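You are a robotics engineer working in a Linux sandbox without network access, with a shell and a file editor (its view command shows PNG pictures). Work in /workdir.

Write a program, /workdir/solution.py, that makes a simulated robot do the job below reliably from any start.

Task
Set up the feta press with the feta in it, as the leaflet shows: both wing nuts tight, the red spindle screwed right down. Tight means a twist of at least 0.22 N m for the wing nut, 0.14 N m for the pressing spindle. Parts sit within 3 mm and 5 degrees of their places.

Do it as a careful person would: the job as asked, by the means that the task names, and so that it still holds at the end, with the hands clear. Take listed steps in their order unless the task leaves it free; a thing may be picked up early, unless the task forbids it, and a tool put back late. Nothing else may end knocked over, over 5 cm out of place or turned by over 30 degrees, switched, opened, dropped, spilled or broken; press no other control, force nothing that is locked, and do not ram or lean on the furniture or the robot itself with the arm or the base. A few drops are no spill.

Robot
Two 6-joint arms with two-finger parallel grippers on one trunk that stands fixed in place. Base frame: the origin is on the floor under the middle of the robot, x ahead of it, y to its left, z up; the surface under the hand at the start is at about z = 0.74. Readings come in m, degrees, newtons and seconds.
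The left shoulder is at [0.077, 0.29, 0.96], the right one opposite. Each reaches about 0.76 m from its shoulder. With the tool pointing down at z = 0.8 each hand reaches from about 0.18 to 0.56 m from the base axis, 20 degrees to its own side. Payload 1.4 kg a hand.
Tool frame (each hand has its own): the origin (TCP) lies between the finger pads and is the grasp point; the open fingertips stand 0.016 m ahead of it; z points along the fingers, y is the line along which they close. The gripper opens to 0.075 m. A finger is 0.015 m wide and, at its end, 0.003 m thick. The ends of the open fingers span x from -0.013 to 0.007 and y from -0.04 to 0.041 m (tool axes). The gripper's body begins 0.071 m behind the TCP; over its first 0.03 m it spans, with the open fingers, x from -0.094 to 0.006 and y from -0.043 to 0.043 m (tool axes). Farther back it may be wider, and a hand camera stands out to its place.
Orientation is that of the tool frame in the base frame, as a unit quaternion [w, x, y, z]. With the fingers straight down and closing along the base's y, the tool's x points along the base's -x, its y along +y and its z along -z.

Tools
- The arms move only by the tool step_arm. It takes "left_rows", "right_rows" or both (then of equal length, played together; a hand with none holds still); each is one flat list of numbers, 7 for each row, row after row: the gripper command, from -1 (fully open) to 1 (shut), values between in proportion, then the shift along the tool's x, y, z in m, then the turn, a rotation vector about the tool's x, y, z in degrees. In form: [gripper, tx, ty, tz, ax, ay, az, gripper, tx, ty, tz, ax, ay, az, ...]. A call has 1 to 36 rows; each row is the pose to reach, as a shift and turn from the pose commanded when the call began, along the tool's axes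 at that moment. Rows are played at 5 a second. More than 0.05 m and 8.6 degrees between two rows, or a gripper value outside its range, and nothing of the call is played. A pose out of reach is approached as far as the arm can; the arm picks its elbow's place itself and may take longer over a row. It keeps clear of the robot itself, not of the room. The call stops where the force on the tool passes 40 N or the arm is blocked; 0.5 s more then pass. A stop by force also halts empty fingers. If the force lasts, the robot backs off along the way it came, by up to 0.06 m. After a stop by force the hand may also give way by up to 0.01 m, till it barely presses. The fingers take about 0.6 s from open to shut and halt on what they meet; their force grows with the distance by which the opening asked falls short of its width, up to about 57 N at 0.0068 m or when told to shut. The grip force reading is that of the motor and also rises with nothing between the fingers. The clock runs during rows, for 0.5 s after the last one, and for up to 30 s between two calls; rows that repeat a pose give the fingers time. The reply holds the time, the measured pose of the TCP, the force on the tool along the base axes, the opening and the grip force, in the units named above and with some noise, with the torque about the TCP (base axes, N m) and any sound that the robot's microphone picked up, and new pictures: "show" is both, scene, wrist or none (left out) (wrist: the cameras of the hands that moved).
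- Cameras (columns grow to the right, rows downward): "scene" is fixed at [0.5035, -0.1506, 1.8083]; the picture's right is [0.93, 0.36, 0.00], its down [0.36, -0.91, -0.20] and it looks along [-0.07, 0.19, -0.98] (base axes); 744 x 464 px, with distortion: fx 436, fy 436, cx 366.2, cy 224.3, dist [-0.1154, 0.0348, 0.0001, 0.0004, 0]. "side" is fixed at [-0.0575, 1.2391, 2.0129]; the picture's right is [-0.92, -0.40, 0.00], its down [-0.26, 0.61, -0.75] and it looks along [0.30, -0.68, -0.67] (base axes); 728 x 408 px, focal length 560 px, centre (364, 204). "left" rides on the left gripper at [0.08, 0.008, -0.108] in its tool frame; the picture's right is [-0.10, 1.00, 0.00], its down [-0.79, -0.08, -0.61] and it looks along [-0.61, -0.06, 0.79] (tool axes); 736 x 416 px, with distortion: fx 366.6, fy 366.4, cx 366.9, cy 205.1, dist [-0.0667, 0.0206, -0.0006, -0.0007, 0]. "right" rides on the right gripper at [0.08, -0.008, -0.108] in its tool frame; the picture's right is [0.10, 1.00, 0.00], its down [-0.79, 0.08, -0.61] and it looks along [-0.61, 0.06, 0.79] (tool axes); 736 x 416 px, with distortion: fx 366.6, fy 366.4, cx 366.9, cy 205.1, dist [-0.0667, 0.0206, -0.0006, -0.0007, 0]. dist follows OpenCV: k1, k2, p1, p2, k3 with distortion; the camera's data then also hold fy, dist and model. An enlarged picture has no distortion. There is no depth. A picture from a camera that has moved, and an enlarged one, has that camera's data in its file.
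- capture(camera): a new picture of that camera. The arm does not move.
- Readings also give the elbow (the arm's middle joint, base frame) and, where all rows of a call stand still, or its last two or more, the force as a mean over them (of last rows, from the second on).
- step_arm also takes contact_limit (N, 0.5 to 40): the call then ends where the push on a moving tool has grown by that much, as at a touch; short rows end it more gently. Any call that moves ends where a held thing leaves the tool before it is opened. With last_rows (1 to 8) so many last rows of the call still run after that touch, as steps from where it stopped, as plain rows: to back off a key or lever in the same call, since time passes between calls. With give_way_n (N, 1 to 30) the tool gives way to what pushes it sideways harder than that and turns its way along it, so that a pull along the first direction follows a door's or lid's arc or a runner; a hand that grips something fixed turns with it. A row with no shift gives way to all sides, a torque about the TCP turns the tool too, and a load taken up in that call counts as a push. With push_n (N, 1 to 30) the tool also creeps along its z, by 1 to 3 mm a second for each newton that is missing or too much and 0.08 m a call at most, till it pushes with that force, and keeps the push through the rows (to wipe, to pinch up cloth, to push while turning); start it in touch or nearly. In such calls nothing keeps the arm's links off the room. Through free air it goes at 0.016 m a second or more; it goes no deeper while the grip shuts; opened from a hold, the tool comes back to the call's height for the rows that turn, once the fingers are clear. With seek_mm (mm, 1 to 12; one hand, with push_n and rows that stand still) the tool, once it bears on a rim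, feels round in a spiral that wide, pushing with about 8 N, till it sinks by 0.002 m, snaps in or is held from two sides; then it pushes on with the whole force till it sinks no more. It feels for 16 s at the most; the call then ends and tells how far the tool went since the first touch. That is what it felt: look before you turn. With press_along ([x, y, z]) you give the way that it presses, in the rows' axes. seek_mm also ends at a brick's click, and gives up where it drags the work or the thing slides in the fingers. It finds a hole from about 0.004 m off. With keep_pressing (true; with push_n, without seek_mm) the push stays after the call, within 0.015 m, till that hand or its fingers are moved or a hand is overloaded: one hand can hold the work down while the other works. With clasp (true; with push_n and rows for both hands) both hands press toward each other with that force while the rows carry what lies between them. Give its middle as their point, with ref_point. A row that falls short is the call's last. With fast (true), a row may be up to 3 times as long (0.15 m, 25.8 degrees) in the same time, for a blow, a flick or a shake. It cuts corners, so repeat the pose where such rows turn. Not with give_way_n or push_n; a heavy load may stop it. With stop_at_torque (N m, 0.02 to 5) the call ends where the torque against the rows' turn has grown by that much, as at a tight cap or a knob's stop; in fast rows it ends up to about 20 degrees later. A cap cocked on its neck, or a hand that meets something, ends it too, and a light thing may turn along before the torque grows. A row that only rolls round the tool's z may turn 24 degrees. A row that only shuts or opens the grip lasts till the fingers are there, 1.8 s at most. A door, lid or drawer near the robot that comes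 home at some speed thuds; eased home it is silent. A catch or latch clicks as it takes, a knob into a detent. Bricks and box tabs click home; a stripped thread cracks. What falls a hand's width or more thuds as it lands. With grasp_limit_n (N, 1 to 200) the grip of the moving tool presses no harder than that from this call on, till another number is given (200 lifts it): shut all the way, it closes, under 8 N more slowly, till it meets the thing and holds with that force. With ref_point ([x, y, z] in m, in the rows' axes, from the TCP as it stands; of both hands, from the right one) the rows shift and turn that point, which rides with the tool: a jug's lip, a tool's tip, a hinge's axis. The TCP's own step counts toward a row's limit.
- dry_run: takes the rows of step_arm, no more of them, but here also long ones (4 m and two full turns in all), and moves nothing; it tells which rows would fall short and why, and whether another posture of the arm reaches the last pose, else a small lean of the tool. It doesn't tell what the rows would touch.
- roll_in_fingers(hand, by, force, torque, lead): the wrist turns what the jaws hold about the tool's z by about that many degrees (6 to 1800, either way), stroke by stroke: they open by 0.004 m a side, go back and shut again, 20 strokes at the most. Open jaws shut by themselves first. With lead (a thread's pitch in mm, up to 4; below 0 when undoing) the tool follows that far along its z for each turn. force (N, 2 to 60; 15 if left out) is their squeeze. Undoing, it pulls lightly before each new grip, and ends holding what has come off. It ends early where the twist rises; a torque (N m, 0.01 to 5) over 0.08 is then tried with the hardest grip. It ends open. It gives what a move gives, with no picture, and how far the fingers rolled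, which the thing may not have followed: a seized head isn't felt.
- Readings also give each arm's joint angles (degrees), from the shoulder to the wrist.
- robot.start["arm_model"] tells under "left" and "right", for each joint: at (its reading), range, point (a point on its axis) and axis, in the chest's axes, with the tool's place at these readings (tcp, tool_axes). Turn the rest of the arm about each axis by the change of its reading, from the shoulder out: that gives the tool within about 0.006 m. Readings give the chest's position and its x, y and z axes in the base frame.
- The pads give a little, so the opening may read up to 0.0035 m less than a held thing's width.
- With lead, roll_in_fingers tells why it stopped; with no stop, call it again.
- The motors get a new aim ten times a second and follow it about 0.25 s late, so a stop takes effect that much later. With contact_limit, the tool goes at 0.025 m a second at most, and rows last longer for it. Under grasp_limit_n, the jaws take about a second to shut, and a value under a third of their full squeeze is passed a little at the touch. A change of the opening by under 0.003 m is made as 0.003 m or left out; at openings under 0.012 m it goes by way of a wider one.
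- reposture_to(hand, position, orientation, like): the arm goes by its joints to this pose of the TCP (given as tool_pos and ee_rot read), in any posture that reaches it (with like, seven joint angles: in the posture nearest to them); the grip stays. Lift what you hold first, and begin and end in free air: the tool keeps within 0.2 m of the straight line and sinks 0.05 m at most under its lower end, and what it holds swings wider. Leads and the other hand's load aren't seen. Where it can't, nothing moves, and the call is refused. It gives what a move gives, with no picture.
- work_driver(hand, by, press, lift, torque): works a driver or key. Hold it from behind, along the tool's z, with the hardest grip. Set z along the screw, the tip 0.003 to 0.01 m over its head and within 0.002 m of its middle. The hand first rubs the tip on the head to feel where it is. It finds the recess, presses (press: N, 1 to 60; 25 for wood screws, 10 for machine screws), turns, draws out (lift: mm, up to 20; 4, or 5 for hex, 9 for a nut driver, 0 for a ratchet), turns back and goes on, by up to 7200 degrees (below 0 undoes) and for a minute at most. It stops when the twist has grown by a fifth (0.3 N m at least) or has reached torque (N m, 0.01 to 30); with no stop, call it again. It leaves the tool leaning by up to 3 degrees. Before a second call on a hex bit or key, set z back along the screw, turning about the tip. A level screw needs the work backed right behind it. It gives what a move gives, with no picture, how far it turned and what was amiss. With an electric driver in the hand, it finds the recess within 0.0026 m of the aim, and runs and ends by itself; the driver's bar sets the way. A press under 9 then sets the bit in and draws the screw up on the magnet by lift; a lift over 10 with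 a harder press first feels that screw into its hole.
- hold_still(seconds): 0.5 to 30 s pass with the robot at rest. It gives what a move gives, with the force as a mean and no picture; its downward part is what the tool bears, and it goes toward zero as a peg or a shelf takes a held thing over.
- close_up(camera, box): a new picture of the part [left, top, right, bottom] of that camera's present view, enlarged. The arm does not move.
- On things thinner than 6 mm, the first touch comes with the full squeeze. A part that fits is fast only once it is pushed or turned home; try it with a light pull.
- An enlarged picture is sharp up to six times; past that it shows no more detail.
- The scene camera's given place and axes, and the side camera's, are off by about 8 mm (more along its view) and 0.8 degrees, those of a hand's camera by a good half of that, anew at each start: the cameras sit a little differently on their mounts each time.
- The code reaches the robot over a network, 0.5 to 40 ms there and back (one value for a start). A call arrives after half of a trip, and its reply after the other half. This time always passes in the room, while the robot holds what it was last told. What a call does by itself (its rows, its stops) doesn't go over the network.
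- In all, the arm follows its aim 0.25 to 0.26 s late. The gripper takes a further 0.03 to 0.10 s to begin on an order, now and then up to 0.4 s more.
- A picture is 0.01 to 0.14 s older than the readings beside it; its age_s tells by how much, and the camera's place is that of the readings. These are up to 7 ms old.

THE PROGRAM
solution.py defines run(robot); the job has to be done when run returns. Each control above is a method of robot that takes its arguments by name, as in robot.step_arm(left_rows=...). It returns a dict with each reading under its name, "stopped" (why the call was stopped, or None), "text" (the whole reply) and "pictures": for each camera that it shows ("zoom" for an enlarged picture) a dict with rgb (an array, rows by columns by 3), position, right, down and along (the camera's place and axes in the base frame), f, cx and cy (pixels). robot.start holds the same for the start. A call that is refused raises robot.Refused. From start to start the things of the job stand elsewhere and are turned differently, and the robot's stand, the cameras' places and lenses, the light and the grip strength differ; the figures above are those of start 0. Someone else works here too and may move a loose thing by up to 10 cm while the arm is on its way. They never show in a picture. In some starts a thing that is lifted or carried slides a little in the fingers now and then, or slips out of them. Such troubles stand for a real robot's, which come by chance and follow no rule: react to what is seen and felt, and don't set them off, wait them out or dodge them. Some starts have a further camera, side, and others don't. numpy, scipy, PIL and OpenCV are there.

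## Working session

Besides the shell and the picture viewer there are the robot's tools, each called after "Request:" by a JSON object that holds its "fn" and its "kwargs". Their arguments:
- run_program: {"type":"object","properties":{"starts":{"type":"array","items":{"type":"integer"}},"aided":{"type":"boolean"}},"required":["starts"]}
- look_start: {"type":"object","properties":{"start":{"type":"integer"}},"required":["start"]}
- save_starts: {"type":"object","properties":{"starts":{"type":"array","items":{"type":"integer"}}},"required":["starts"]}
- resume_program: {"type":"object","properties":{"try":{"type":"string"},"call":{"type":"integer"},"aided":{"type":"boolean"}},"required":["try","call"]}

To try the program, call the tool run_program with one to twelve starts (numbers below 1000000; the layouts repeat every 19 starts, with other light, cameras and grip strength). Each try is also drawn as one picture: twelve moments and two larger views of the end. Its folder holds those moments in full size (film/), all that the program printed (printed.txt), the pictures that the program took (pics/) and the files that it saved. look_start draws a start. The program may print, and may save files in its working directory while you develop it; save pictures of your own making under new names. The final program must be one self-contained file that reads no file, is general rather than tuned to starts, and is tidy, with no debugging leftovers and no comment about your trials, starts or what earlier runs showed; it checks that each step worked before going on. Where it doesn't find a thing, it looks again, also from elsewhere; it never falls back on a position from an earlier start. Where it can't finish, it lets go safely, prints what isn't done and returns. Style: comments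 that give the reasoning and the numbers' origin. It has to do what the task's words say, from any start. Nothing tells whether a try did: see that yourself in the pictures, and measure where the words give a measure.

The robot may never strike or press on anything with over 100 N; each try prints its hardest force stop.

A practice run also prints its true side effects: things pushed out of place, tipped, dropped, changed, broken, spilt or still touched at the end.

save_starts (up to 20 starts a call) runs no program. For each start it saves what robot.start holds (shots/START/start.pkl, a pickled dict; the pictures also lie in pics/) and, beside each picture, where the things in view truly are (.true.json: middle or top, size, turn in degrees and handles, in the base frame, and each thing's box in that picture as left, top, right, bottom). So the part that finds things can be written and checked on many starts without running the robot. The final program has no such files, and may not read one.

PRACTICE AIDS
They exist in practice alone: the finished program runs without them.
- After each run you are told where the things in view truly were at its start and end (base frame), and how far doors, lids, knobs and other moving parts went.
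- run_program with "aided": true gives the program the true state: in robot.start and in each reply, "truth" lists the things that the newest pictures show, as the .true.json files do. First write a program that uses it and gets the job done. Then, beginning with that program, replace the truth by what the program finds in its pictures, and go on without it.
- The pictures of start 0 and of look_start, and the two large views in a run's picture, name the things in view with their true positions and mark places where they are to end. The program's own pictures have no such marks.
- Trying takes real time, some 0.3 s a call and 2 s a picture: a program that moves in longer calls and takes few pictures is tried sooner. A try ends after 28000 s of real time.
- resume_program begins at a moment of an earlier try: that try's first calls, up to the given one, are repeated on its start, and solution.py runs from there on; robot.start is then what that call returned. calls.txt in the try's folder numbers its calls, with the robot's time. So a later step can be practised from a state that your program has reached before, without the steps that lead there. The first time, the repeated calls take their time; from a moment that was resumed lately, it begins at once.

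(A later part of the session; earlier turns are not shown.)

```bash
cd /workdir; cat dev/src/p30*.py dev/src/p40*.py
```

```text
# --------------------------------------------------------------------------------------
# Pictures, and fitting a shape's pose to the edges and colours in one
# --------------------------------------------------------------------------------------
# Ranges of hue (degrees), saturation and brightness, wide enough for any of the cameras' casts.
COLOURS = {
    "blue": (198, 230, 0.25, 1, 0.1, 1), "red": (-12, 19, 0.38, 1, 0.1, 1), "brown": (8, 28, 0.2, 0.68, 0.1, 0.75),
    "wood": (26, 39, 0.24, 0.6, 0.3, 1), "yellow": (37, 56, 0.35, 1, 0.2, 1), "brass": (35, 75, 0.36, 1, 0.1, 1),
    "green": (90, 170, 0.14, 1, 0.2, 1), "black": (-60, 300, 0, 0.35, 0, 0.33), "cream": (28, 110, 0, 0.3, 0.4, 1),
    "white": (-60, 300, 0, 0.17, 0.45, 1), "steel": (-60, 300, 0, 0.22, 0.25, 1),
}
PALE = ("cream", "white", "steel")  # the table has these colours too, so they don't mark an outline
BINS = 8  # directions of edges


class Picture:
    def __init__(self, shot):
        self.rgb = shot["rgb"]
        self.told = pose(shot["position"], Rotation.from_matrix(np.c_[shot["right"], shot["down"], shot["along"]]).as_matrix())
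        self.f = np.array([shot["f"], shot.get("fy", shot["f"])])
        self.centre = np.array([shot["cx"], shot["cy"]]) - 0.5  # counted from the first pixel's middle
        self.dist = shot.get("dist")
        self.size = np.array(self.rgb.shape[1::-1])
        self.fine = cv2.GaussianBlur(self.rgb.astype("f4"), (0, 0), 0.8)
        self._maps = {}

    def project(self, points):
        """Pixels of points given in the camera's axes."""
        x = points[..., :2] / np.maximum(points[..., 2:], 1e-3)
        if self.dist is not None:
            r2 = np.minimum(x[..., :1] ** 2 + x[..., 1:] ** 2, 2.5)
            x = x * (1 + r2 * (self.dist[0] + r2 * self.dist[1])).astype(x.dtype)
        return x * self.f.astype(x.dtype) + self.centre.astype(x.dtype)

    def shows(self, points, border=4):
        u = self.project(points)
        return (points[..., 2] > 0.03) & (u > border).all(-1) & (u < self.size - 1 - border).all(-1)

    def tint(self, colour, stride=1):
        """How well each pixel fits the colour, 0 to 1, in a map with every stride-th pixel."""
        if (colour, stride) not in self._maps:
            if stride > 1:
                fit = cv2.GaussianBlur(self.tint(colour), (0, 0), stride / 1.5)[::stride, ::stride]
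            else:
                if "hsv" not in self._maps:
                    hue, sat, val = cv2.split(cv2.cvtColor(self.fine / 255, cv2.COLOR_RGB2HSV))
                    self._maps["hsv"] = np.where(hue > 300, hue - 360, hue), sat, val
                limits = np.reshape(COLOURS[colour], (3, 2)).tolist()
                beyond = [np.maximum(low - v, v - high) / soft for v, (low, high), soft in zip(self._maps["hsv"], limits, (4, 0.08, 0.08))]
                fit = np.clip(1 - np.maximum.reduce(beyond), 0, 1)
            self._maps[colour, stride] = np.ascontiguousarray(fit)
        return self._maps[colour, stride]

    def edges(self, stride):
        """For each direction, how clear an edge lies within about a stride of each stride-th pixel."""
        if stride not in self._maps:
            if 0 not in self._maps:
                gx, gy = cv2.Sobel(self.fine, -1, 1, 0, scale=1 / 8), cv2.Sobel(self.fine, -1, 0, 1, scale=1 / 8)
                xx, yy, xy = (cv2.blur(cv2.transform(a * b, np.ones((1, 3))), (3, 3)) for a, b in [(gx, gx), (gy, gy), (gx, gy)])
                power = np.hypot(xx - yy, 2 * xy) + 1e-6
                clear, cos, sin = power / (power + 12), (xx - yy) / power, 2 * xy / power
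                self._maps[0] = [clear * np.clip((cos * float(np.cos(a)) + sin * float(np.sin(a)) - 0.55) / 0.35, 0, 1)
                                 for a in np.arange(BINS) * 2 * np.pi / BINS]
            reach = np.ones((stride // 2 * 2 + 1,) * 2, "u1")
            self._maps[stride] = np.array([cv2.GaussianBlur(cv2.dilate(m, reach)[::stride, ::stride], (0, 0), 0.8) for m in self._maps[0]])
        return self._maps[stride]


class Sight:
    """What a camera at C would see of a shape at T. blockers: (shape, pose, margin) of what may hide it."""

    def __init__(self, picture, C, shape, T, blockers=()):
        self.picture, self.C, self.shape = picture, C, shape
        eye = apply(inv(T), C[:3, 3])
        towards = unit(eye - shape.at)
        facing1, facing2 = np.sum(towards * shape.n1, 1), np.sum(towards * shape.n2, 1)
        outline = (facing1 > 0) != (facing2 > 0)
        edge = np.flatnonzero(outline | shape.sharp & (facing1 > 0.05) & (facing2 > 0.05))
        skin = np.flatnonzero((np.sum(unit(eye - shape.skin) * shape.skin_normal, 1) > 0.3) & shape.skin_tinted)
        skin = skin[::len(skin) // 150 + 1]
        points = np.vstack([shape.at[edge], shape.skin[skin]])
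        seen = ~shape.hides(eye, points, -0.15 * MM)
        whole = seen[:len(edge)].sum()
        seen &= picture.shows(apply(inv(C) @ T, points))
        # What a thing rests on must not hide its foot, so the rays end a little short.
        short = apply(T, points + 4 * MM * unit(eye - points))
        for other, at, margin in blockers:
            back = inv(at)
            seen[seen] = ~other.hides(apply(back, C[:3, 3]), apply(back, short[seen]), margin)
        self.edge, self.skin = edge[seen[:len(edge)]], skin[seen[len(edge):]]
        self.outline = outline[self.edge] & (np.array(shape.colours, object)[shape.piece[self.edge]] == shape.colour)
        self.share = len(self.edge) / max(whole, 1)
        if len(self.edge):
            self.place(T)

    def place(self, T):
        """Pixels and outward normals of the edge samples, and how a nudge of T moves them."""
        self.T, shape, C, i = T, self.shape, self.C, self.edge
        points = apply(inv(C) @ T, shape.at[i])
        self.pixels = self.picture.project(points)
        slide = (self.picture.project(points[:, None] + 1e-5 * C[:3, :3]) - self.pixels[:, None]) / 1e-5
        arms = shape.at[i] @ T[:3, :3].T
        self.moves = np.concatenate([slide, np.cross(arms[:, :, None], slide, axis=1)], 1)
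        along = unit(np.einsum("nk,nkj->nj", shape.along[i] @ T[:3, :3].T, slide))
        normals = np.c_[-along[:, 1], along[:, 0]]
        out = np.einsum("nk,nkj,nj->n", (shape.n1[i] + shape.n2[i]) @ T[:3, :3].T, slide, normals)
        self.normals = normals * np.where(out < 0, -1, 1)[:, None]

    def rate(self, nudges, stride, most=120):
        """A quick score, about 0 to 1, for each of many nudges of the pose."""
        picture, shape, T = self.picture, self.shape, self.T
        k = np.arange(0, len(self.edge), len(self.edge) // most + 1)
        skin = self.skin[::len(self.skin) // (most // 3) + 1]
        local = np.vstack([shape.at[self.edge[k]], shape.skin[skin]]).astype("f4")
        turns = self.C[:3, :3].T @ Rotation.from_rotvec(nudges[:, 3:]).as_matrix() @ T[:3, :3]
        shifts = (T[:3, 3] + nudges[:, :3] - self.C[:3, 3]) @ self.C[:3, :3]
        u = picture.project(local @ turns.transpose(0, 2, 1).astype("f4") + shifts[:, None].astype("f4")) / stride
        edges = picture.edges(stride)
        height, width = edges.shape[1:]

        def index(v):
            v = (v + 0.5).astype("i4")
            return np.clip(v[..., 1], 0, height - 1) * width + np.clip(v[..., 0], 0, width - 1)

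        normals = self.normals[k]
        bins = np.round(np.arctan2(normals[:, 1], normals[:, 0]) / np.pi * BINS).astype("i4") % BINS
        score = edges.take(index(u[:, :len(k)]) + bins * (height * width)).mean(1)
        tint = picture.tint(shape.colour, stride)
        if len(skin):
            score += 0.5 * tint.take(index(u[:, len(k):])).mean(1)
        rim = np.flatnonzero(self.outline[k])
        if len(rim) and shape.colour not in PALE:
            score -= 0.3 * tint.take(index(u[:, rim] + (1 + 2 / stride) * normals[rim].astype("f4"))).mean(1)
        return score / 1.5

    def peaks(self, reach):
        """The clearest edges within reach pixels across each sample: their offsets and their weights."""
        steps = np.arange(-reach - 2, reach + 3)
        along = self.normals[:, ::-1] * [1, -1]

        def read(image, offsets, aside=0.0):
            where = (self.pixels + aside * along)[:, None] + offsets[..., None] * self.normals[:, None]
            return cv2.remap(image, where.astype("f4"), None, cv2.INTER_LINEAR, borderMode=cv2.BORDER_REPLICATE)

        profile = sum(read(self.picture.fine, steps, aside) for aside in (-1.5, 0, 1.5)) / 3
        slope = np.linalg.norm(profile[:, 2:] - profile[:, :-2], axis=2) / 2
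        before, at, after = slope[:, :-2], slope[:, 1:-1], slope[:, 2:]
        offsets = steps[2:-2] + np.clip(0.5 * (before - after) / np.minimum(before - 2 * at + after, -1e-6), -1, 1)
        weights = np.where((at > before) & (at >= after), at ** 2 / (at ** 2 + 12), 0)
        if self.shape.colour not in PALE:  # an outline has the thing's colour on its inner side
            inside = read(self.picture.tint(self.shape.colour), offsets - 2)
            weights = weights * np.where(self.outline[:, None], 0.35 + 0.65 * inside, 1)
        return offsets, weights

    def tinted(self):
        """The share of the visible surface that has the thing's colour."""
        if not len(self.skin):
            return 1.0
        u = self.picture.project(apply(inv(self.C) @ self.T, self.shape.skin[self.skin]))
        u = np.clip(np.round(u).astype(int), 0, self.picture.size - 1)
        return float(self.picture.tint(self.shape.colour)[u[:, 1], u[:, 0]].mean())


def match(offsets, weights, spread):
    """For each sample, the offset of the edge that probably is its own, and how probably it has one."""
    w = weights * np.exp(-0.5 * np.minimum((offsets / spread) ** 2, 50))
    w = w / (w.sum(1, keepdims=True) + 0.15)
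    sure = w.sum(1)
    return (w * offsets).sum(1) / (sure + 1e-9), sure


def search(sight, cov, keep=3):
    """The few best-scoring nudges within the covariance: random trials that close in on their best."""
    rng = np.random.default_rng(0)
    root = np.linalg.cholesky(cov)
    moves = np.einsum("nkj,kl->njl", sight.moves, root).reshape(-1, 6)
    power, axes = np.linalg.eigh(moves.T @ moves / len(sight.edge))
    pixels, root = np.sqrt(np.maximum(power, 1e-6)), root @ axes  # pixels per sigma along each axis
    if pixels.max() < 1.5:
        return np.zeros((1, 6))
    stride = 2 ** int(np.clip(np.round(np.log2(pixels.max() / 4)), 1, 4))
    trials = rng.normal(size=(2500, 6)) * 1.4 * np.minimum(pixels / stride, 1)
    while True:
        score = sight.rate(trials @ root.T, stride) - 0.004 * np.sum(trials ** 2, 1)
        best = []
        for _ in range(keep if stride <= 2 else 8):
            best.append(trials[score.argmax()])
            score[np.linalg.norm((trials - best[-1]) * pixels, axis=1) < 2 * stride] = -9
        best = np.array(best)
        if stride <= 2:
            break
        trials = np.repeat(best, 200, 0) + rng.normal(size=(1600, 6)) * np.minimum(0.5 * stride / pixels, 0.7)
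        stride //= 2
    for spread in (1.5, 0.8):
        trials = best[:, None] + rng.normal(size=(keep, 200, 6)) * np.minimum(spread / pixels, 0.6)
        score = sight.rate(trials.reshape(-1, 6) @ root.T, 2).reshape(keep, -1) - 0.004 * np.sum(trials ** 2, 2)
        best = trials[np.arange(keep), score.argmax(1)]
    return best[score.max(1) > score.max() - 0.08] @ root.T


class Fit:
    """The pose near T, within the covariance of nudges, at which a shape best fits a picture."""

    def __init__(self, picture, C, shape, T, cov, blockers=()):
        self.T, self.score, self.support, self.tint, self.sight = T, -9.0, 0.0, 0.0, Sight(picture, C, shape, T, blockers)
        self.in_view = len(self.sight.edge) >= 20 and self.sight.share > 0.1
        if not self.in_view:
            return
        prior = np.linalg.inv(cov)
        for d in search(self.sight, cov):
            for spreads in [(3, 2), (1.5, 1), (1, 0.8)]:
                sight = Sight(picture, C, shape, nudge(T, d), blockers)
                if len(sight.edge) < 15:
                    break
                offsets, weights = sight.peaks(int(2 * spreads[0]) + 1)
                J, step = np.einsum("nkj,nj->nk", sight.moves, sight.normals), np.zeros(6)
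                # Samples less than 8 pixels apart share their errors.
                scale = np.median(np.linalg.norm(sight.moves[:, :3], axis=(1, 2))) / np.sqrt(2)  # pixels per metre
                worth = min(1.0, scale * shape.step / 8)
                for spread in np.repeat(spreads, 3):
                    miss, sure = match(offsets - (J @ step)[:, None], weights, spread)
                    w = sure * worth / spread ** 2
                    info = J.T @ (J * w[:, None])
                    step = step + np.linalg.solve(info + prior, J.T @ (w * miss) - prior @ (d + step))
                d = gap(T, nudge(sight.T, step))
            else:
                sight.place(nudge(T, d))
                support, tint, surprise = float(sure.mean()), sight.tinted(), float(d @ prior @ d)
                score = support + 0.4 * tint - 0.003 * surprise
                if score > self.score:
                    self.T, self.sight, self.score, self.support, self.tint = sight.T, sight, score, support, tint
                    # Shading and the shape's own errors don't average out: a fit is worth about 14
                    # independent samples, each good to 0.4 pixels and 0.25 mm.
                    trust = min(1.0, 14 / (worth * sure.sum() + 1e-9)) * spread ** 2 / (0.4 ** 2 + (0.25 * MM * scale) ** 2)
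                    self.info, self.pull = trust * info, trust * (info + prior) @ d


# --------------------------------------------------------------------------------------
# The arms. Joints: swing, shoulder, elbow, wrist pitch, wrist yaw, roll; lengths from arm_model.
# --------------------------------------------------------------------------------------
HIP = {"left": np.array([0.06, 0.3, 0.96]), "right": np.array([0.06, -0.3, 0.96])}  # swing axis at shoulder height
SHOULDER, UPPER, FORE, CRANK, WRIST = 0.02, 0.264, 0.2522, 13.76, 0.0738
TCP = np.array([0.0443, 0, 0.1665])  # from the wrist yaw joint, in the tool's axes
# A little inside the joints' ranges; past these values of elbow and pitch the controller leans the tool.
LOWEST, HIGHEST = np.array([-140, -60, 36, -80, -80, -116]), np.array([140, 110, 168, 83, 80, 116])


def forward(hand, q):
    """The tool's pose at joint angles q, and each joint's point and axis."""
    swing, shoulder, elbow, pitch, yaw, roll = q * DEG
    out, aside = np.array([np.cos(swing), np.sin(swing), 0]), np.array([-np.sin(swing), np.cos(swing), 0])
    leans = [shoulder, shoulder + elbow - CRANK * DEG, shoulder + elbow + pitch, shoulder + elbow + pitch + np.pi / 2]
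    upper, fore, wrist, across = np.sin(leans)[:, None] * out + np.cos(leans)[:, None] * Z
    points = np.cumsum([HIP[hand], SHOULDER * out, UPPER * upper, FORE * fore, WRIST * wrist, 0 * Z], 0)
    z, y = np.cos(yaw) * wrist + np.sin(yaw) * aside, np.cos(yaw) * aside - np.sin(yaw) * wrist
    R = np.array([np.cos(roll) * across + np.sin(roll) * y, np.cos(roll) * y - np.sin(roll) * across, z]).T
    return pose(points[5] + R @ TCP, R), points, np.array([Z, aside, aside, aside, -across, z])


def joints(hand, T):
    """Joint angles for one tool pose or an array of them; out of reach, the elbow's is below its range."""
    x, z = T[..., :3, 0], T[..., :3, 2]
    w = T[..., :3, 3] - T[..., :3, :3] @ TCP - HIP[hand]
    swing = np.arctan2(w[..., 1], w[..., 0])
    cos, sin = np.cos(swing), np.sin(swing)
    yaw = np.arcsin(np.clip(z[..., 1] * cos - z[..., 0] * sin, -1, 1))
    lean = np.arctan2(z[..., 0] * cos + z[..., 1] * sin, z[..., 2]) % (2 * np.pi)
    across = np.stack([np.cos(lean) * cos, np.cos(lean) * sin, -np.sin(lean)], -1)
    roll = np.arctan2(-np.sum(across * T[..., :3, 1], -1), np.sum(across * x, -1))
    u = np.hypot(w[..., 0], w[..., 1]) - SHOULDER - WRIST * np.sin(lean)
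    v = w[..., 2] - WRIST * np.cos(lean)
    far = np.hypot(u, v)
    shoulder = np.arctan2(u, v) - np.arccos(np.clip((UPPER ** 2 + far ** 2 - FORE ** 2) / (2 * UPPER * far), -1, 1))
    elbow = np.arccos(np.clip((far ** 2 - UPPER ** 2 - FORE ** 2) / (2 * UPPER * FORE), -1, 1)) + CRANK * DEG
    return np.stack([swing, shoulder, elbow, lean - shoulder - elbow, yaw, roll], -1) / DEG


def leeway(q):
    """Degrees to the nearest joint limit."""
    return np.minimum(q - LOWEST, HIGHEST - q).min(-1)


def weight_torques(T, points, axes):
    """Rough torques (N m) of the arm's own weight on its joints, which its sag goes with."""
    middles = np.vstack([(points[1:4] + points[2:5]) / 2, points[4], apply(T, np.array([-0.04, 0, -0.09]))])
    weights = 9.8 * np.array([1.2, 1.0, 0.45, 0.4, 0.7])
    return np.array([axes[j] @ np.cross(weights[k:] @ (middles[k:] - points[j]), -Z) for j, k in enumerate([0, 0, 1, 2, 3, 4])])


def about(p):
    """Takes a small motion (shift, turn about the origin) to the same motion as (shift, turn about p)."""
    A = np.eye(6)
    A[:3, 3:] = -skew(p)
    return A


def turned(R):
    return np.kron(np.eye(2), R)


def spread(mm, degrees):
    """A covariance of nudges; one figure or three for each half."""
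    return np.diag(np.r_[np.ones(3) * mm * MM, np.ones(3) * degrees * DEG] ** 2)


# --------------------------------------------------------------------------------------
# One Kalman filter over the poses of all things and cameras and over the arms' errors
# --------------------------------------------------------------------------------------
class Thing:
    """Something with a pose on a parent: None (the room), another Thing or an Arm."""

    def __init__(self, world, kind, local, cov, parent=None):
        self.kind, self.shape, self.local, self.parent = kind, SHAPES.get(kind), local, parent
        self.index = world.grow(cov, self)

    @property
    def T(self):
        return self.local if self.parent is None else self.parent.T @ self.local

    def slopes(self, n):
        """How the filter's n unknowns move this thing."""
        J = np.zeros((6, n)) if self.parent is None else self.parent.slopes(n)
        J[:, self.index] = about(-self.T[:3, 3]) @ turned(np.eye(3) if self.parent is None else self.parent.T[:3, :3])
        return J

    def correct(self, d):
        self.local = nudge(self.local, d)


class Arm:
    """The true tool pose is the read one with: an offset in each joint, a sag of each joint by its
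    torque, a shift of the whole arm, a small rest that is new in each posture, and the play in the
    swing joint's gears, by which it lags behind its motor."""
    REST = np.r_[np.full(3, 0.7 * MM), np.full(3, 0.25 * DEG), 0.05 * DEG]
    PLAY = 0.12  # degrees to either side, as the hand's camera shows after moves to and fro

    def __init__(self, world, hand, reply):
        self.hand, self.world, self.parent = hand, world, None
        self.grip, self.held, self.pinch, self.asked = -1.0, None, 0.0, None  # pinch: the opening with which it took hold
        self.errors, self.lag = np.r_[np.zeros(6), np.array([0, 0, 0, 0.4, 0, 0]) * DEG, np.zeros(10)], 0.0
        sigmas = np.r_[np.array([1, 1, 1, 3, 2, 3, 0, 0.2, 0.2, 0.4, 0.4, 0.2]) * DEG, [0.008] * 3, self.REST]
        self.index = world.grow(np.diag(sigmas ** 2), self)
        self.read = None
        self.note(reply)
        self.camera = Thing(world, hand, inv(self.read) @ Picture(reply["pictures"][hand]).told, spread(4.5, 0.35), self)

    def note(self, reply):
        w, x, y, z = reply[self.hand + "_ee_rot"]
        read = pose(reply[self.hand + "_tool_pos"], Rotation.from_quat([x, y, z, w]).as_matrix())
        q = joints(self.hand, read)
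        if self.read is not None:
            moved, swung = gap(self.read, read), q[0] - self.q[0]
            self.lag = np.clip(self.lag - swung, -self.PLAY, self.PLAY)
            keep = np.exp(-np.r_[[np.linalg.norm(moved[:3]) / 0.2 + np.linalg.norm(moved[3:]) / (60 * DEG)] * 6, abs(swung) / self.PLAY])
            rest, P = self.index[15:], self.world.P
            self.errors[15:] *= keep
            P[rest] *= keep[:, None]
            P[:, rest] *= keep
            P[rest, rest] += (1 - keep ** 2) * self.REST ** 2
        self.read, self.q = read, q
        self.width, self.squeeze = reply[self.hand + "_gripper_width"], reply[self.hand + "_gripper_force"]
        self.force = np.array(reply.get(self.hand + "_mean force", reply[self.hand + "_wrist_force"]))
        self.correct(0)

    def bent(self, q):
        """By how many degrees the joints truly stand past these readings."""
        bent = (self.errors[:6] + self.errors[6:12] * weight_torques(*forward(self.hand, q))) / DEG
        bent[0] += self.lag + self.errors[21] / DEG
        return bent

    def true(self, q):
        return nudge(shifted(forward(self.hand, q + self.bent(q))[0], self.errors[12:15]), self.errors[15:21])

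    def aim(self, T):
        """The joint readings at which the tool truly is at T. A swing of under 0.04 degrees (0.3 mm) isn't
        worth crossing the play for."""
        q = joints(self.hand, shifted(nudge(T, -self.errors[15:21]), -self.errors[12:15]))
        q = q - self.bent(q - self.bent(q))
        swing = q[0] - self.q[0]
        q[0] += self.lag + np.sign(swing) * self.PLAY if abs(swing) > 0.04 else -swing
        return q

    def aims(self, tools):
        """The same to a degree, for many poses at once."""
        return joints(self.hand, tools - np.pad(self.errors[12:15, None], ((0, 1), (3, 0)))) - self.bent(np.array([0, 30, 70, 65, 0, 0]))

    def correct(self, d):
        self.errors = self.errors + d
        self.T = self.true(self.q)

    def slopes(self, n):
        T, points, axes = forward(self.hand, self.q + self.bent(self.q))
        turns = np.c_[np.cross(points + self.errors[12:15], axes), axes].T
        J = np.zeros((6, n))
        J[:, self.index] = np.c_[turns, turns * weight_torques(T, points, axes), np.eye(6)[:, :3], about(-self.T[:3, 3]), turns[:, 0]]
        return J


class World:
    FLOOR = spread(0.1, 0.08)  # what one fit is good for at best, given the shapes' own errors

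    def __init__(self, start):
        self.P, self.members = np.zeros((0, 0)), []
        self.arms = {hand: Arm(self, hand, start) for hand in HANDS}
        self.scene = Thing(self, "scene", Picture(start["pictures"]["scene"]).told, spread((7, 7, 12), 0.6))
        self.things, self.base = [], None
        self.edge = 0.15  # x of the table's front edge; it can't be nearer than the robot's own beam

    def grow(self, cov, member):
        n = len(self.P)
        self.P = np.pad(self.P, (0, len(cov)))
        self.P[n:, n:] = cov
        self.members.append(member)
        return np.arange(n, len(self.P))

    def add(self, kind, T, cov):
        self.things.append(Thing(self, kind, T, cov))
        return self.things[-1]

    def all(self, *kinds):
        return [t for t in self.things if t.kind in kinds]

    def loosen(self, thing, cov):
        """The thing may have moved on its parent by this much (in the room's axes)."""
        R = turned(np.eye(3) if thing.parent is None else thing.parent.T[:3, :3])
        self.P[np.ix_(thing.index, thing.index)] += R.T @ cov @ R

    def reset(self, thing, T, cov, parent=None):
        """Forgets where the thing was."""
        self.P[thing.index] = self.P[:, thing.index] = 0
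        thing.parent, thing.local = parent, T if parent is None else inv(parent.T) @ T
        self.loosen(thing, cov)

    def attach(self, thing, parent, cov):
        """From now on the thing moves with this parent."""
        n, T, before = len(self.P), thing.T, thing.slopes(len(self.P))
        thing.parent, thing.local = parent, T if parent is None else inv(parent.T) @ T
        after = thing.slopes(n)
        own = after[:, thing.index].copy()
        after[:, thing.index] = 0
        F = np.eye(n)
        F[thing.index] = np.linalg.solve(own, before - after)
        self.P = F @ self.P @ F.T
        self.loosen(thing, cov)

    def relative(self, thing, other):
        """How the unknowns nudge the thing as seen from the other (or from the room)."""
        n = len(self.P)
        return about(thing.T[:3, 3]) @ (thing.slopes(n) - (0 if other is None else other.slopes(n)))

    def doubt(self, thing, other=None):
        J = self.relative(thing, other)
        return J @ self.P @ J.T + spread(0.05, 0.05)

    def learn(self, J, info, pull):
        """Takes in a measurement of J @ unknowns, given as its information and information vector."""
        gain = self.P @ J.T @ np.linalg.inv(np.eye(len(J)) + info @ J @ self.P @ J.T)
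        d = gain @ pull
        self.P = self.P - gain @ info @ J @ self.P
        self.P = (self.P + self.P.T) / 2
        for member in self.members:
            member.correct(d[member.index])

    def accept(self, thing, camera, fit):
        damp = np.linalg.inv(np.eye(6) + fit.info @ self.FLOOR)
        self.learn(self.relative(thing, camera), damp @ fit.info, damp @ fit.pull)

    def blockers(self, thing, camera):
        found = [(t.shape, t.T, 0.7 * MM) for t in self.things if t is not thing and t.kind not in FLAT]
        for arm in self.arms.values():
            own = arm is camera.parent
            found += [(RAIL if own and s is PALM else s, T, (0.7 if own else 4) * MM) for s, T in gripper(arm.T, arm.width)]
        return found

    def ground(self, points):
        """The height of the table or board under each point."""
        height = np.full(points.shape[:-1], TABLE)
        for board in self.all("green board", "white board"):
            height[(np.abs(apply(inv(board.T), points)[..., :2]) < board.shape.points.max(0)[:2]).all(-1)] = TABLE + BOARD
        return height

    def settle(self, shape, T):
        """The pose, let down and tipped as it would come to rest, which matters over a board's edge."""
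        middle, arms = apply(T, shape.middle), (shape.cloud - shape.middle) @ T[:3, :3].T
        arms = arms[arms[:, 2] < arms[:, 2].min() + 4 * MM]
        ground = self.ground(middle + arms)
        tips = np.array(list(itertools.product(np.arange(-20, 21, 2), repeat=2)) if np.ptp(ground) else [(0, 0)]) * DEG
        heights = (ground - arms[:, 2] * np.cos(np.linalg.norm(tips, axis=1))[:, None] - np.sin(tips) @ (arms[:, [1, 0]] * [1, -1]).T).max(1)
        best = np.argmin(heights + 1e-3 * np.linalg.norm(tips, axis=1))
        R = Rotation.from_rotvec(np.r_[tips[best], 0]).as_matrix() @ T[:3, :3]
        return pose(np.r_[middle[:2], heights[best]] - R @ shape.middle, R), bool(np.ptp(ground))
```

```bash
cd /workdir; cat dev/src/p50*.py dev/src/p60*.py
```

```text
# --------------------------------------------------------------------------------------
# Finding things anywhere on the table
# --------------------------------------------------------------------------------------
UPRIGHT, ON_SIDE, ON_END, UPSIDE_DOWN = np.eye(3), rot(X, 90), rot(Y, 90), rot(X, 180)
# How a thing may rest, likeliest first, each with the turn about the vertical after which it looks the same (0: any).
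RESTS = {kind: [(UPRIGHT, 180)] for kind in SHAPES} | {
    "nut": [(ON_SIDE, 360), (UPRIGHT, 180)], "spindle": [(ON_SIDE, 360), (UPRIGHT, 60)], "tube": [(UPRIGHT, 0)], "holder": [(UPRIGHT, 0)]}
# The least share of its edges, and of its surface in its colour, for a fit to count as the thing.
CONVINCING = {"tray": (0.55, 0.0), "feta": (0.45, 0.6), "nut": (0.45, 0.45), "white board": (0.3, 0.7), "leaflet": (0.3, 0.4)}
WORKPLACE = 0.15, 0.76, -0.5, 0.72  # x and y of all that the arms can reach on the table
UNSETTLED = ("green board", "white board", "leaflet", "base", "bar")  # these stand level


def level(T, kind):
    """T, set straight into the nearest way of resting."""
    rest = max((rest for rest, _ in RESTS[kind]), key=lambda rest: rest[2] @ T[2, :3])
    R = Rotation.align_vectors([Z], [T[:3, :3] @ rest[2]])[0].as_matrix() @ T[:3, :3]
    return pose(apply(T, SHAPES[kind].middle) - R @ SHAPES[kind].middle, R)


def convincing(kind, fit):
    support, tint = CONVINCING.get(kind, (0.5, 0.55))
    return fit.support >= support and fit.tint >= tint


def mosaic(shots):
    """Enlarged pictures of one camera, joined into one."""
    tiles = [Picture(shot) for shot in shots]
    f = tiles[0].f[0]
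    corners = np.array([(np.array([0 * t.size, t.size]) - t.centre) * f / t.f for t in tiles])
    low = np.floor(corners.min((0, 1)))
    width, height = np.ceil(corners.max((0, 1)) - low).astype(int)
    total, weight = np.zeros((height, width, 3), "f4"), np.zeros((height, width), "f4")
    for t in tiles:
        M = np.c_[np.diag(f / t.f), -t.centre * f / t.f - low]
        fade = np.outer(*[np.minimum(np.arange(n), np.arange(n)[::-1]).clip(0, 40) for n in t.size[::-1]]).astype("f4")
        total += cv2.warpAffine(t.rgb * fade[..., None], M, (width, height))
        weight += cv2.warpAffine(fade, M, (width, height))
    rgb = np.where(weight[..., None] > 0, total / np.maximum(weight, 1e-6)[..., None], 150).astype("u1")
    return Picture(dict(shots[0], rgb=rgb, cx=0.5 - low[0], cy=0.5 - low[1]))


def find_edge(picture, C, before):
    """x of the table's front edge: the nearest line along y, short of x = before, that is darker on its near side."""
    xs, ys = np.arange(0.1, before, MM), np.arange(-0.35, 0.6, 4 * MM)
    points = np.stack(np.broadcast_arrays(xs[:, None], ys, TABLE), -1)
    grey = cv2.remap(picture.fine, picture.project(apply(inv(C), points)).astype("f4"), None, cv2.INTER_LINEAR).mean(2)
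    rise = cv2.dilate(grey[4:] - grey[:-4], np.ones((7, 1)))  # the camera's error may slant the line
    clear = np.clip(rise / 15, 0, 1).mean(1)
    found = np.flatnonzero(clear > max(0.75, clear.max() - 0.1))
    return xs[found[-1]] - 3 * MM if len(found) else None


def scan(world, picture, camera, kind, area, rests=None, skip=None):
    """Fits of the kind, best first, with their middle in the area (x from, x to, y from, y to)."""
    shape, C = SHAPES[kind], camera.T
    middle = np.array([np.mean(area[:2]), np.mean(area[2:]), TABLE])
    far = np.linalg.norm(C[:3, 3] - middle)
    stride = 2 ** int(np.clip(np.round(np.log2(min(shape.radius / 9, 7 * MM) * picture.f[0] / far)), 1, 4))
    step = stride * far / picture.f[0]
    places = np.stack(np.broadcast_arrays(np.arange(*area[:2], step)[:, None], np.arange(*area[2:], step), TABLE), -1).reshape(-1, 3)
    if kind not in ("green board", "white board", "leaflet", "base"):
        places[:, 2] = world.ground(places) + (10 * MM if kind == "bar" else 0)
    places = places[picture.shows(apply(inv(C), places))]
    if shape.colour not in PALE:  # only where its colour is
        u = np.round(picture.project(apply(inv(C), places + min(shape.middle[2], 0.02) * Z)) / stride).astype(int)
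        tint = cv2.dilate(cv2.erode(picture.tint(shape.colour, stride), np.ones((2, 2))), np.ones((int(min(shape.radius, 0.04) / step) * 2 + 1,) * 2))
        places = places[tint[np.clip(u[:, 1], 0, len(tint) - 1), np.clip(u[:, 0], 0, tint.shape[1] - 1)] > 0.5]
    for other in world.things:
        if other is not skip and other.kind not in FLAT + ("holder",) and not kind.endswith("board"):
            at, corners = apply(inv(other.T), places), other.shape.points
            places = places[(np.abs(at - other.shape.middle) > np.ptp(corners, axis=0) / 2 + np.abs(other.T[2, :3]) * 0.03).any(1)]
    tiles = np.floor(places[:, :2] / (0.25 * far))
    trials = []
    for rest, period in rests or RESTS[kind]:
        laid = shape.points @ rest.T
        foot = np.r_[(laid.max(0) + laid.min(0))[:2] / 2, laid[:, 2].min()]
        turn = 2 * step / np.linalg.norm((laid - foot)[:, :2], axis=1).max() / DEG
        yaws = np.arange(-30, 30, turn) if kind == "leaflet" else np.linspace(0, period, int(period / turn) + 1, endpoint=False)
        for tile, yaw in itertools.product(np.unique(tiles, axis=0), yaws):
            here = places[(tiles == tile).all(1)]
            T = pose(here.mean(0), rot(Z, yaw)) @ pose(-foot, rest)
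            sight = Sight(picture, C, shape, T)
            if len(sight.edge) >= 20:
                nudges = np.c_[here - here.mean(0), 0 * here]
                nudges = nudges[np.argsort(-sight.rate(nudges, stride, 30))[:40]]
                trials += [(score, nudge(T, d)) for score, d in zip(sight.rate(nudges, stride), nudges)]
    trials.sort(key=lambda trial: -trial[0])
    chosen, fits = [], []
    for score, T in trials[:3000]:
        if len(chosen) == 10 or score < 0.6 * trials[0][0]:
            break
        if all(np.linalg.norm(apply(T, shape.middle) - apply(A, shape.middle)) > 3 * step or np.trace(A[:3, :3].T @ T[:3, :3]) < 2.6 for A in chosen):
            chosen.append(T)
    blockers = world.blockers(skip, camera)
    for T in chosen:
        cov = spread((step / MM, step / MM, 1), (1, 1, step / shape.radius / DEG))
        if kind not in UNSETTLED:
            T, astride = world.settle(shape, T)
            cov = cov + spread((2, 2, 2), (4, 4, 1)) * astride
        fits.append(Fit(picture, C, shape, T, cov, blockers))
    return sorted(fits, key=lambda fit: -fit.score)


# --------------------------------------------------------------------------------------
# Room for the gripper: a map of heights, widened by three margins
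# --------------------------------------------------------------------------------------
MARGINS = np.array([1.5, 4.5, 9]) * MM  # for fingertips, fingers and everything farther back
PROBES = np.vstack([FINGERS[1].cloud, FINGERS[-1].cloud, PALM.cloud]).astype("f4")
PROBE_SIDE = np.repeat([1, -1, 0], [len(FINGERS[1].cloud), len(FINGERS[-1].cloud), len(PALM.cloud)]).astype("f4")
PROBE_LEVEL = np.digitize(-PROBES[:, 2], [5 * MM, 35 * MM])
# The robot's own shoulder beam, arm bases and mast.
TRUNK = Shape([(block((-76, 168), (-440, 440), (810, 852)), "black"), (cylinder(50, 850, 1500), "black")] +
              [(cylinder(65, 850, 1000, (60, y)), "black") for y in (-300, 300)], step=200)


class Relief:
    CORNER, CELL, CELLS = np.array([-0.05, -0.7]), 1.5 * MM, (700, 1000)

    def __init__(self, world, without=()):
        self.height = np.full(self.CELLS, TABLE, "f4")
        self.add(TRUNK, np.eye(4))
        for thing in world.things:
            if thing not in without and not isinstance(thing.parent, Arm):
                self.add(thing.shape, thing.T)
        discs = [cv2.getStructuringElement(cv2.MORPH_ELLIPSE, (2 * round(m / self.CELL) + 1,) * 2) for m in MARGINS]
        self.widened = np.array([cv2.dilate(self.height, disc) + m for disc, m in zip(discs, MARGINS)], "f4")

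    def add(self, shape, T):
        for corners, planes in zip(shape.corners, shape.planes):
            corners, normals = apply(T, corners), planes[:, :3] @ T[:3, :3].T
            cells = (corners[:, :2] - self.CORNER) / self.CELL
            low, high = np.clip([cells.min(0), cells.max(0) + 2], 0, self.CELLS).astype(int)
            if (high > low).all():
                inside = np.zeros(high - low, "u1")
                cv2.fillConvexPoly(inside, cv2.convexHull(np.round((cells - low)[:, ::-1] * 16).astype("i4")), 1, shift=4)
                x, y = (self.CORNER[k] + self.CELL * np.arange(low[k], high[k]) for k in (0, 1))
                top = np.full(high - low, corners[:, 2].max())
                for n, d in zip(normals, planes[:, 3] - normals @ T[:3, 3]):
                    if n[2] > 0.3:
                        top = np.minimum(top, -(d + n[0] * x[:, None] + n[1] * y) / n[2])
                part = self.height[low[0]:high[0], low[1]:high[1]]
                part[:] = np.where(inside, np.maximum(part, top), part)

    def cells(self, points):
        at = np.clip(((points[..., :2] - self.CORNER.astype("f4")) / self.CELL + 0.5).astype("i4"), 0, np.array(self.CELLS, "i4") - 1)
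        return at[..., 0] * self.CELLS[1] + at[..., 1]

    def lack(self, points, level):
        """How far the points (last axis but one) would have to rise to be clear; below zero they are."""
        return (self.widened.take(self.cells(points) + level * self.height.size) - points[..., 2]).max(-1)

    def gripper_lack(self, tools, widths, level=PROBE_LEVEL):
        tools = tools.astype("f4")
        points = PROBES @ tools[:, :3, :3].transpose(0, 2, 1) + tools[:, None, :3, 3]
        points += (np.reshape(widths, (-1, 1)).astype("f4") / 2 * PROBE_SIDE)[..., None] * tools[:, None, :3, 1]
        return self.lack(points, level)


# --------------------------------------------------------------------------------------
# Grasps
# --------------------------------------------------------------------------------------
def around(step=15):
    return [rot(Z, a) @ X for a in range(0, 180, step)]


# For each kind: middle of the pinch (mm), closing axis, width (mm), how far the tips go past it (mm), cost.
PINCHES = {
    "base": [((x, 0, 45), axis, 8, 6, 0) for x in (-88, 88) for axis in around()],
    "tray": [((x, y, 12), Y, 2.6, 6, abs(x) / 50) for x in (-22, 0, 22) for y in (-46, 46)] +
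            [((x, y, 12), X, 2.6, 6, 0.6 + abs(y) / 50) for x in (-68.6, 68.6) for y in (-24, 0, 24)],
    "drain": [((x, y, z), X, 7.9, 6, abs(y) / 20 + (z > 18) * 0.4) for x in (-60.5, 60.5) for y in (-5, 0, 5) for z in (17, 21)],
    "mould": [((0, 0, 44), Y, 66, 8, 0)] + [((0, y, 46), Y, 3.5, 8, 0.4) for y in (-31.2, 31.2)] +
             [((x, y, 46), X, 3.5, 8, 0.8 + abs(y) / 50) for x in (-53.7, 53.7) for y in (-14, 0, 14)],
    "feta": [((0, 0, 33), Y, 55, 5, 0)],
    "plate": [((0, 0, 23), axis, 25.8, 6, 0) for axis in around()],
    "tube": [((0, 0, 75), axis, 17.8, 7, 0) for axis in around()],
    # Squeezed across its diagonal, the bar can be reached by a leaning tool, though it sits less firmly.
    "bar": [((x, 0, 9), rot(X, a) @ Y, 32 * np.cos(a * DEG) + 13.8 * np.sin(abs(a) * DEG), 6 + abs(a) / 8, abs(x) / 40 + abs(a) / 24)
            for x in (-15, 0, 15) for a in (-32, -24, -12, 0, 12, 24, 32)],
    # By its wing tips (aslant if it has rolled onto one of them), or by its hub.
    "nut": [((0, 0, 16.5), rot(Z, a) @ X, 41.6 - abs(a) / 18, 4, 0.2 + abs(a) / 40) for a in (-18, 0, 18)] + [((0, 0, 8), Y, 17, 5, 0)],
    "spindle": [((0, 0, 56), axis, 42.3, 7, 0) for axis in around(60) @ rot(Z, 30)] +
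               [((0, 0, 56), axis, 47, 7, 0.4) for axis in around(60)] + [((0, 0, 31), axis, 10.8, 7, 0.3) for axis in around(30)],
}
SQUEEZE = {"feta": 5, "base": 20}  # N; the feta would keep a dent from about 7 N on
WIDE, NARROW = 14 * MM, 7 * MM  # by how much the jaws stand open beyond the pinch
BACK_OFF, LIFT, HOVER = 40 * MM, 26 * MM, 12 * MM  # LIFT clears the pegs, cradles and holder
REGRIP = 1.5  # the cost of putting a thing down on the way; leaning the tool by 50 degrees costs 1


def opened(width, by):
    """Under 12 mm the jaws would go by way of a wider opening."""
    return np.clip(width + by, 12.5 * MM, OPEN)


@functools.cache
def grasps_of(kind):
    """Tool poses in a thing's frame, each pinch from all sides and either way round; their widths and costs."""
    rows, cloud = [], SHAPES[kind].cloud
    for at, axis, width, past, cost in PINCHES[kind]:
        for y, lean in itertools.product((axis, -np.asarray(axis)), np.arange(-105, 106, 7.5 if kind == "nut" else 15)):
            z = rot(y, lean) @ unit(-Z + y * y[2])
            T = pose(np.array(at) * MM + (past - 16) * MM * z, np.c_[np.cross(y, z), y, z])
            if all(part.depth(apply(inv(at), cloud)).max() < -(5 if part is PALM else 0.8) * MM
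                   for by in (NARROW / 2, WIDE) for part, at in gripper(T, min(width * MM + by, OPEN))):
                rows.append((T, width * MM, cost))
    return [np.array(column) for column in zip(*rows)]


def moved(tools, up=0.0, back=0.0):
    tools = tools.copy()
    tools[..., :3, 3] -= back * tools[..., :3, 2]
    tools[..., 2, 3] += up
    return tools


def strain(arm, tools, rise):
    """The cost of working at these tool poses, of backing off from them and of rising by rise. A camera
    that looks far from straight down sees little of what lies under the fingers."""
    room = np.min([leeway(arm.aims(T)) for T in (tools, moved(tools, up=rise), moved(tools, back=BACK_OFF))], 0)
    lean, gaze = (np.arccos(np.clip(-tools[..., 2, :3] @ way, -1, 1)) / DEG for way in (Z, arm.camera.local[:3, 2]))
    return np.where(room > 0, np.maximum(1 - room / 12, 0) ** 2 * 1.5 + (lean / 50) ** 2 + (np.maximum(gaze - 45, 0) / 35) ** 2, np.inf)


def way_in(relief, tools, openings):
    """By how much the gripper would have to rise to come clear along its own axis to each pose."""
    return np.max([relief.gripper_lack(moved(tools, back=back), openings) for back in (0, BACK_OFF / 2, BACK_OFF)], 0)


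def take_costs(arm, relief, tools, widths, costs):
    """Adds to the costs that of taking hold at each tool pose."""
    costs = costs + strain(arm, tools, LIFT)
    k = np.flatnonzero(np.isfinite(costs))
    for by, allowed, extra in [(WIDE, 0, 0.7), (NARROW, 0, 2), (NARROW, MARGINS[0], np.inf)]:
        k = k[way_in(relief, tools[k], opened(widths[k], by)) > allowed]
        costs[k] += extra
    return costs


def put_costs(arm, relief, tools, widths, costs, seat, spare=MARGINS[0]):
    """Adds to the costs that of letting go at each tool pose, or as far above it as the seat allows."""
    costs = costs + strain(arm, tools, seat.entry + HOVER)
    k = np.flatnonzero(np.isfinite(costs))
    lack = way_in(relief, tools[k], opened(widths[k], NARROW)).clip(0)
    costs[k] += np.where(lack <= seat.fall + spare, lack / 0.02 + 2 * (lack > seat.fall), np.inf)
    return costs


class Seat:
    """Where a thing is to be let go on another (None: in the room). entry: how far above that it meets
    what guides it; fall: from how far above that it may be let go if the fingers lack room; suits:
    tells which grasps will do; ends: where it comes to rest, if it is let go tipped."""

    def __init__(self, on, local, entry=0.0, fall=0.0, suits=None, ends=None):
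        self.on, self.local, self.entry, self.fall, self.suits = on, local, entry, fall, suits
        self.ends = local if ends is None else ends

    @property
    def T(self):
        return self.local if self.on is None else self.on.T @ self.local


def free_seats(world, relief, kind, near, count):
    """Level places on and between the boards where the kind can be put down for a new grip; the
    nearer to the points near, the more of them. A nut rights itself from a tip of up to 44 degrees."""
    rng, shape = np.random.default_rng(), SHAPES[kind]
    boards = np.array([board.T[:2, 3] for board in world.all("green board", "white board")] or [near[0][:2]])
    low, high = boards.min(0) - (0.17, 0.12), boards.max(0) + (0.17, 0.12)
    low[0] = max(low[0], world.edge + 0.03)
    ways = [(rest, 0) for rest, _ in RESTS[kind][:1]] + [(UPRIGHT, tip) for tip in ([-24, -12, 12, 24] if kind == "nut" else [])]
    seats = []
    for _ in range(40 * count):
        at = near[rng.integers(len(near))][:2] + rng.normal(size=2) * rng.uniform(0.04, 0.2)
        (rest, tip), turn = ways[rng.integers(len(ways))], rot(Z, rng.uniform(0, 360))
        points = np.r_[at, 0] + (shape.cloud - shape.middle) @ (turn @ rest).T
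        heights = relief.height.take(relief.cells(np.vstack([points + 10 * MM * way for way in (X, -X, Y, -Y)])))
        if np.ptp(heights) < 2 * MM and heights[0] < TABLE + 1.5 * BOARD and ((points[:, :2] > low) & (points[:, :2] < high)).all():
            rests = pose(np.r_[at, heights.mean() - points[:, 2].min()] - turn @ rest @ shape.middle, turn @ rest)
            edge = pose(-np.sign(tip) * HUB * Y)
            seats.append(Seat(None, rests @ edge @ pose(R=rot(X, tip)) @ inv(edge), fall=2 * MM, ends=rests))
            if len(seats) == count:
                break
    return seats


def next_leg(world, thing, seats):
    """The arm, grasp and seat of the first leg of the best way to bring a thing to one of the seats.
    Where one grip can't do it well, the way leads over one or two places on the table."""
    arms, (grasps, widths, own) = list(world.arms.values()), grasps_of(thing.kind)
    relief, holder = Relief(world, [thing]), thing.parent if thing.parent in arms else None
    if holder:
        grasps, widths, own = np.vstack([grasps, [inv(thing.local)]]), np.r_[widths, holder.width], np.r_[own, np.inf]

    def taking(T, among):
        return np.array([take_costs(arm, relief, T @ grasps, widths, np.where(ok, own, np.inf)) for arm, ok in zip(arms, among)])

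    def putting(seat, among):
        return np.array([put_costs(arm, relief, seat.T @ grasps, widths, np.where(ok, 0.0, np.inf) + (seat.suits(arm, seat, grasps) if seat.suits else 0), seat)
                         for arm, ok in zip(arms, among)])

    every = np.ones((2, len(grasps)), bool)
    first, last = taking(thing.T, every & (not holder)), np.array([putting(seat, every) for seat in seats])
    if holder:
        first[arms.index(holder), -1] = 0
    totals, stops = first + last, list(seats)
    for twice in (False, True):
        if totals.min() < (2 * REGRIP + 5 if twice else REGRIP + 1.5):
            break
        places = free_seats(world, relief, thing.kind, [thing.T[:3, 3], seats[0].T[:3, 3]], 300)
        if not places:
            break
        down = np.array([putting(place, twice | np.isfinite(first)) for place in places]) + REGRIP
        up = np.array([taking(place.ends, twice | np.isfinite(last).any(0)) for place in places])
        onward = (up + last.min(0)).min((1, 2))
        if twice:
            onward = (up + (down + onward[:, None, None]).min(0)).min((1, 2))
        totals, stops = np.concatenate([totals, first + down + onward[:, None, None]]), stops + places
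    if not np.isfinite(totals.min()):
        return None
    stop, arm, k = np.unravel_index(totals.argmin(), totals.shape)
    return arms[arm], grasps[k], widths[k], stops[stop]
```

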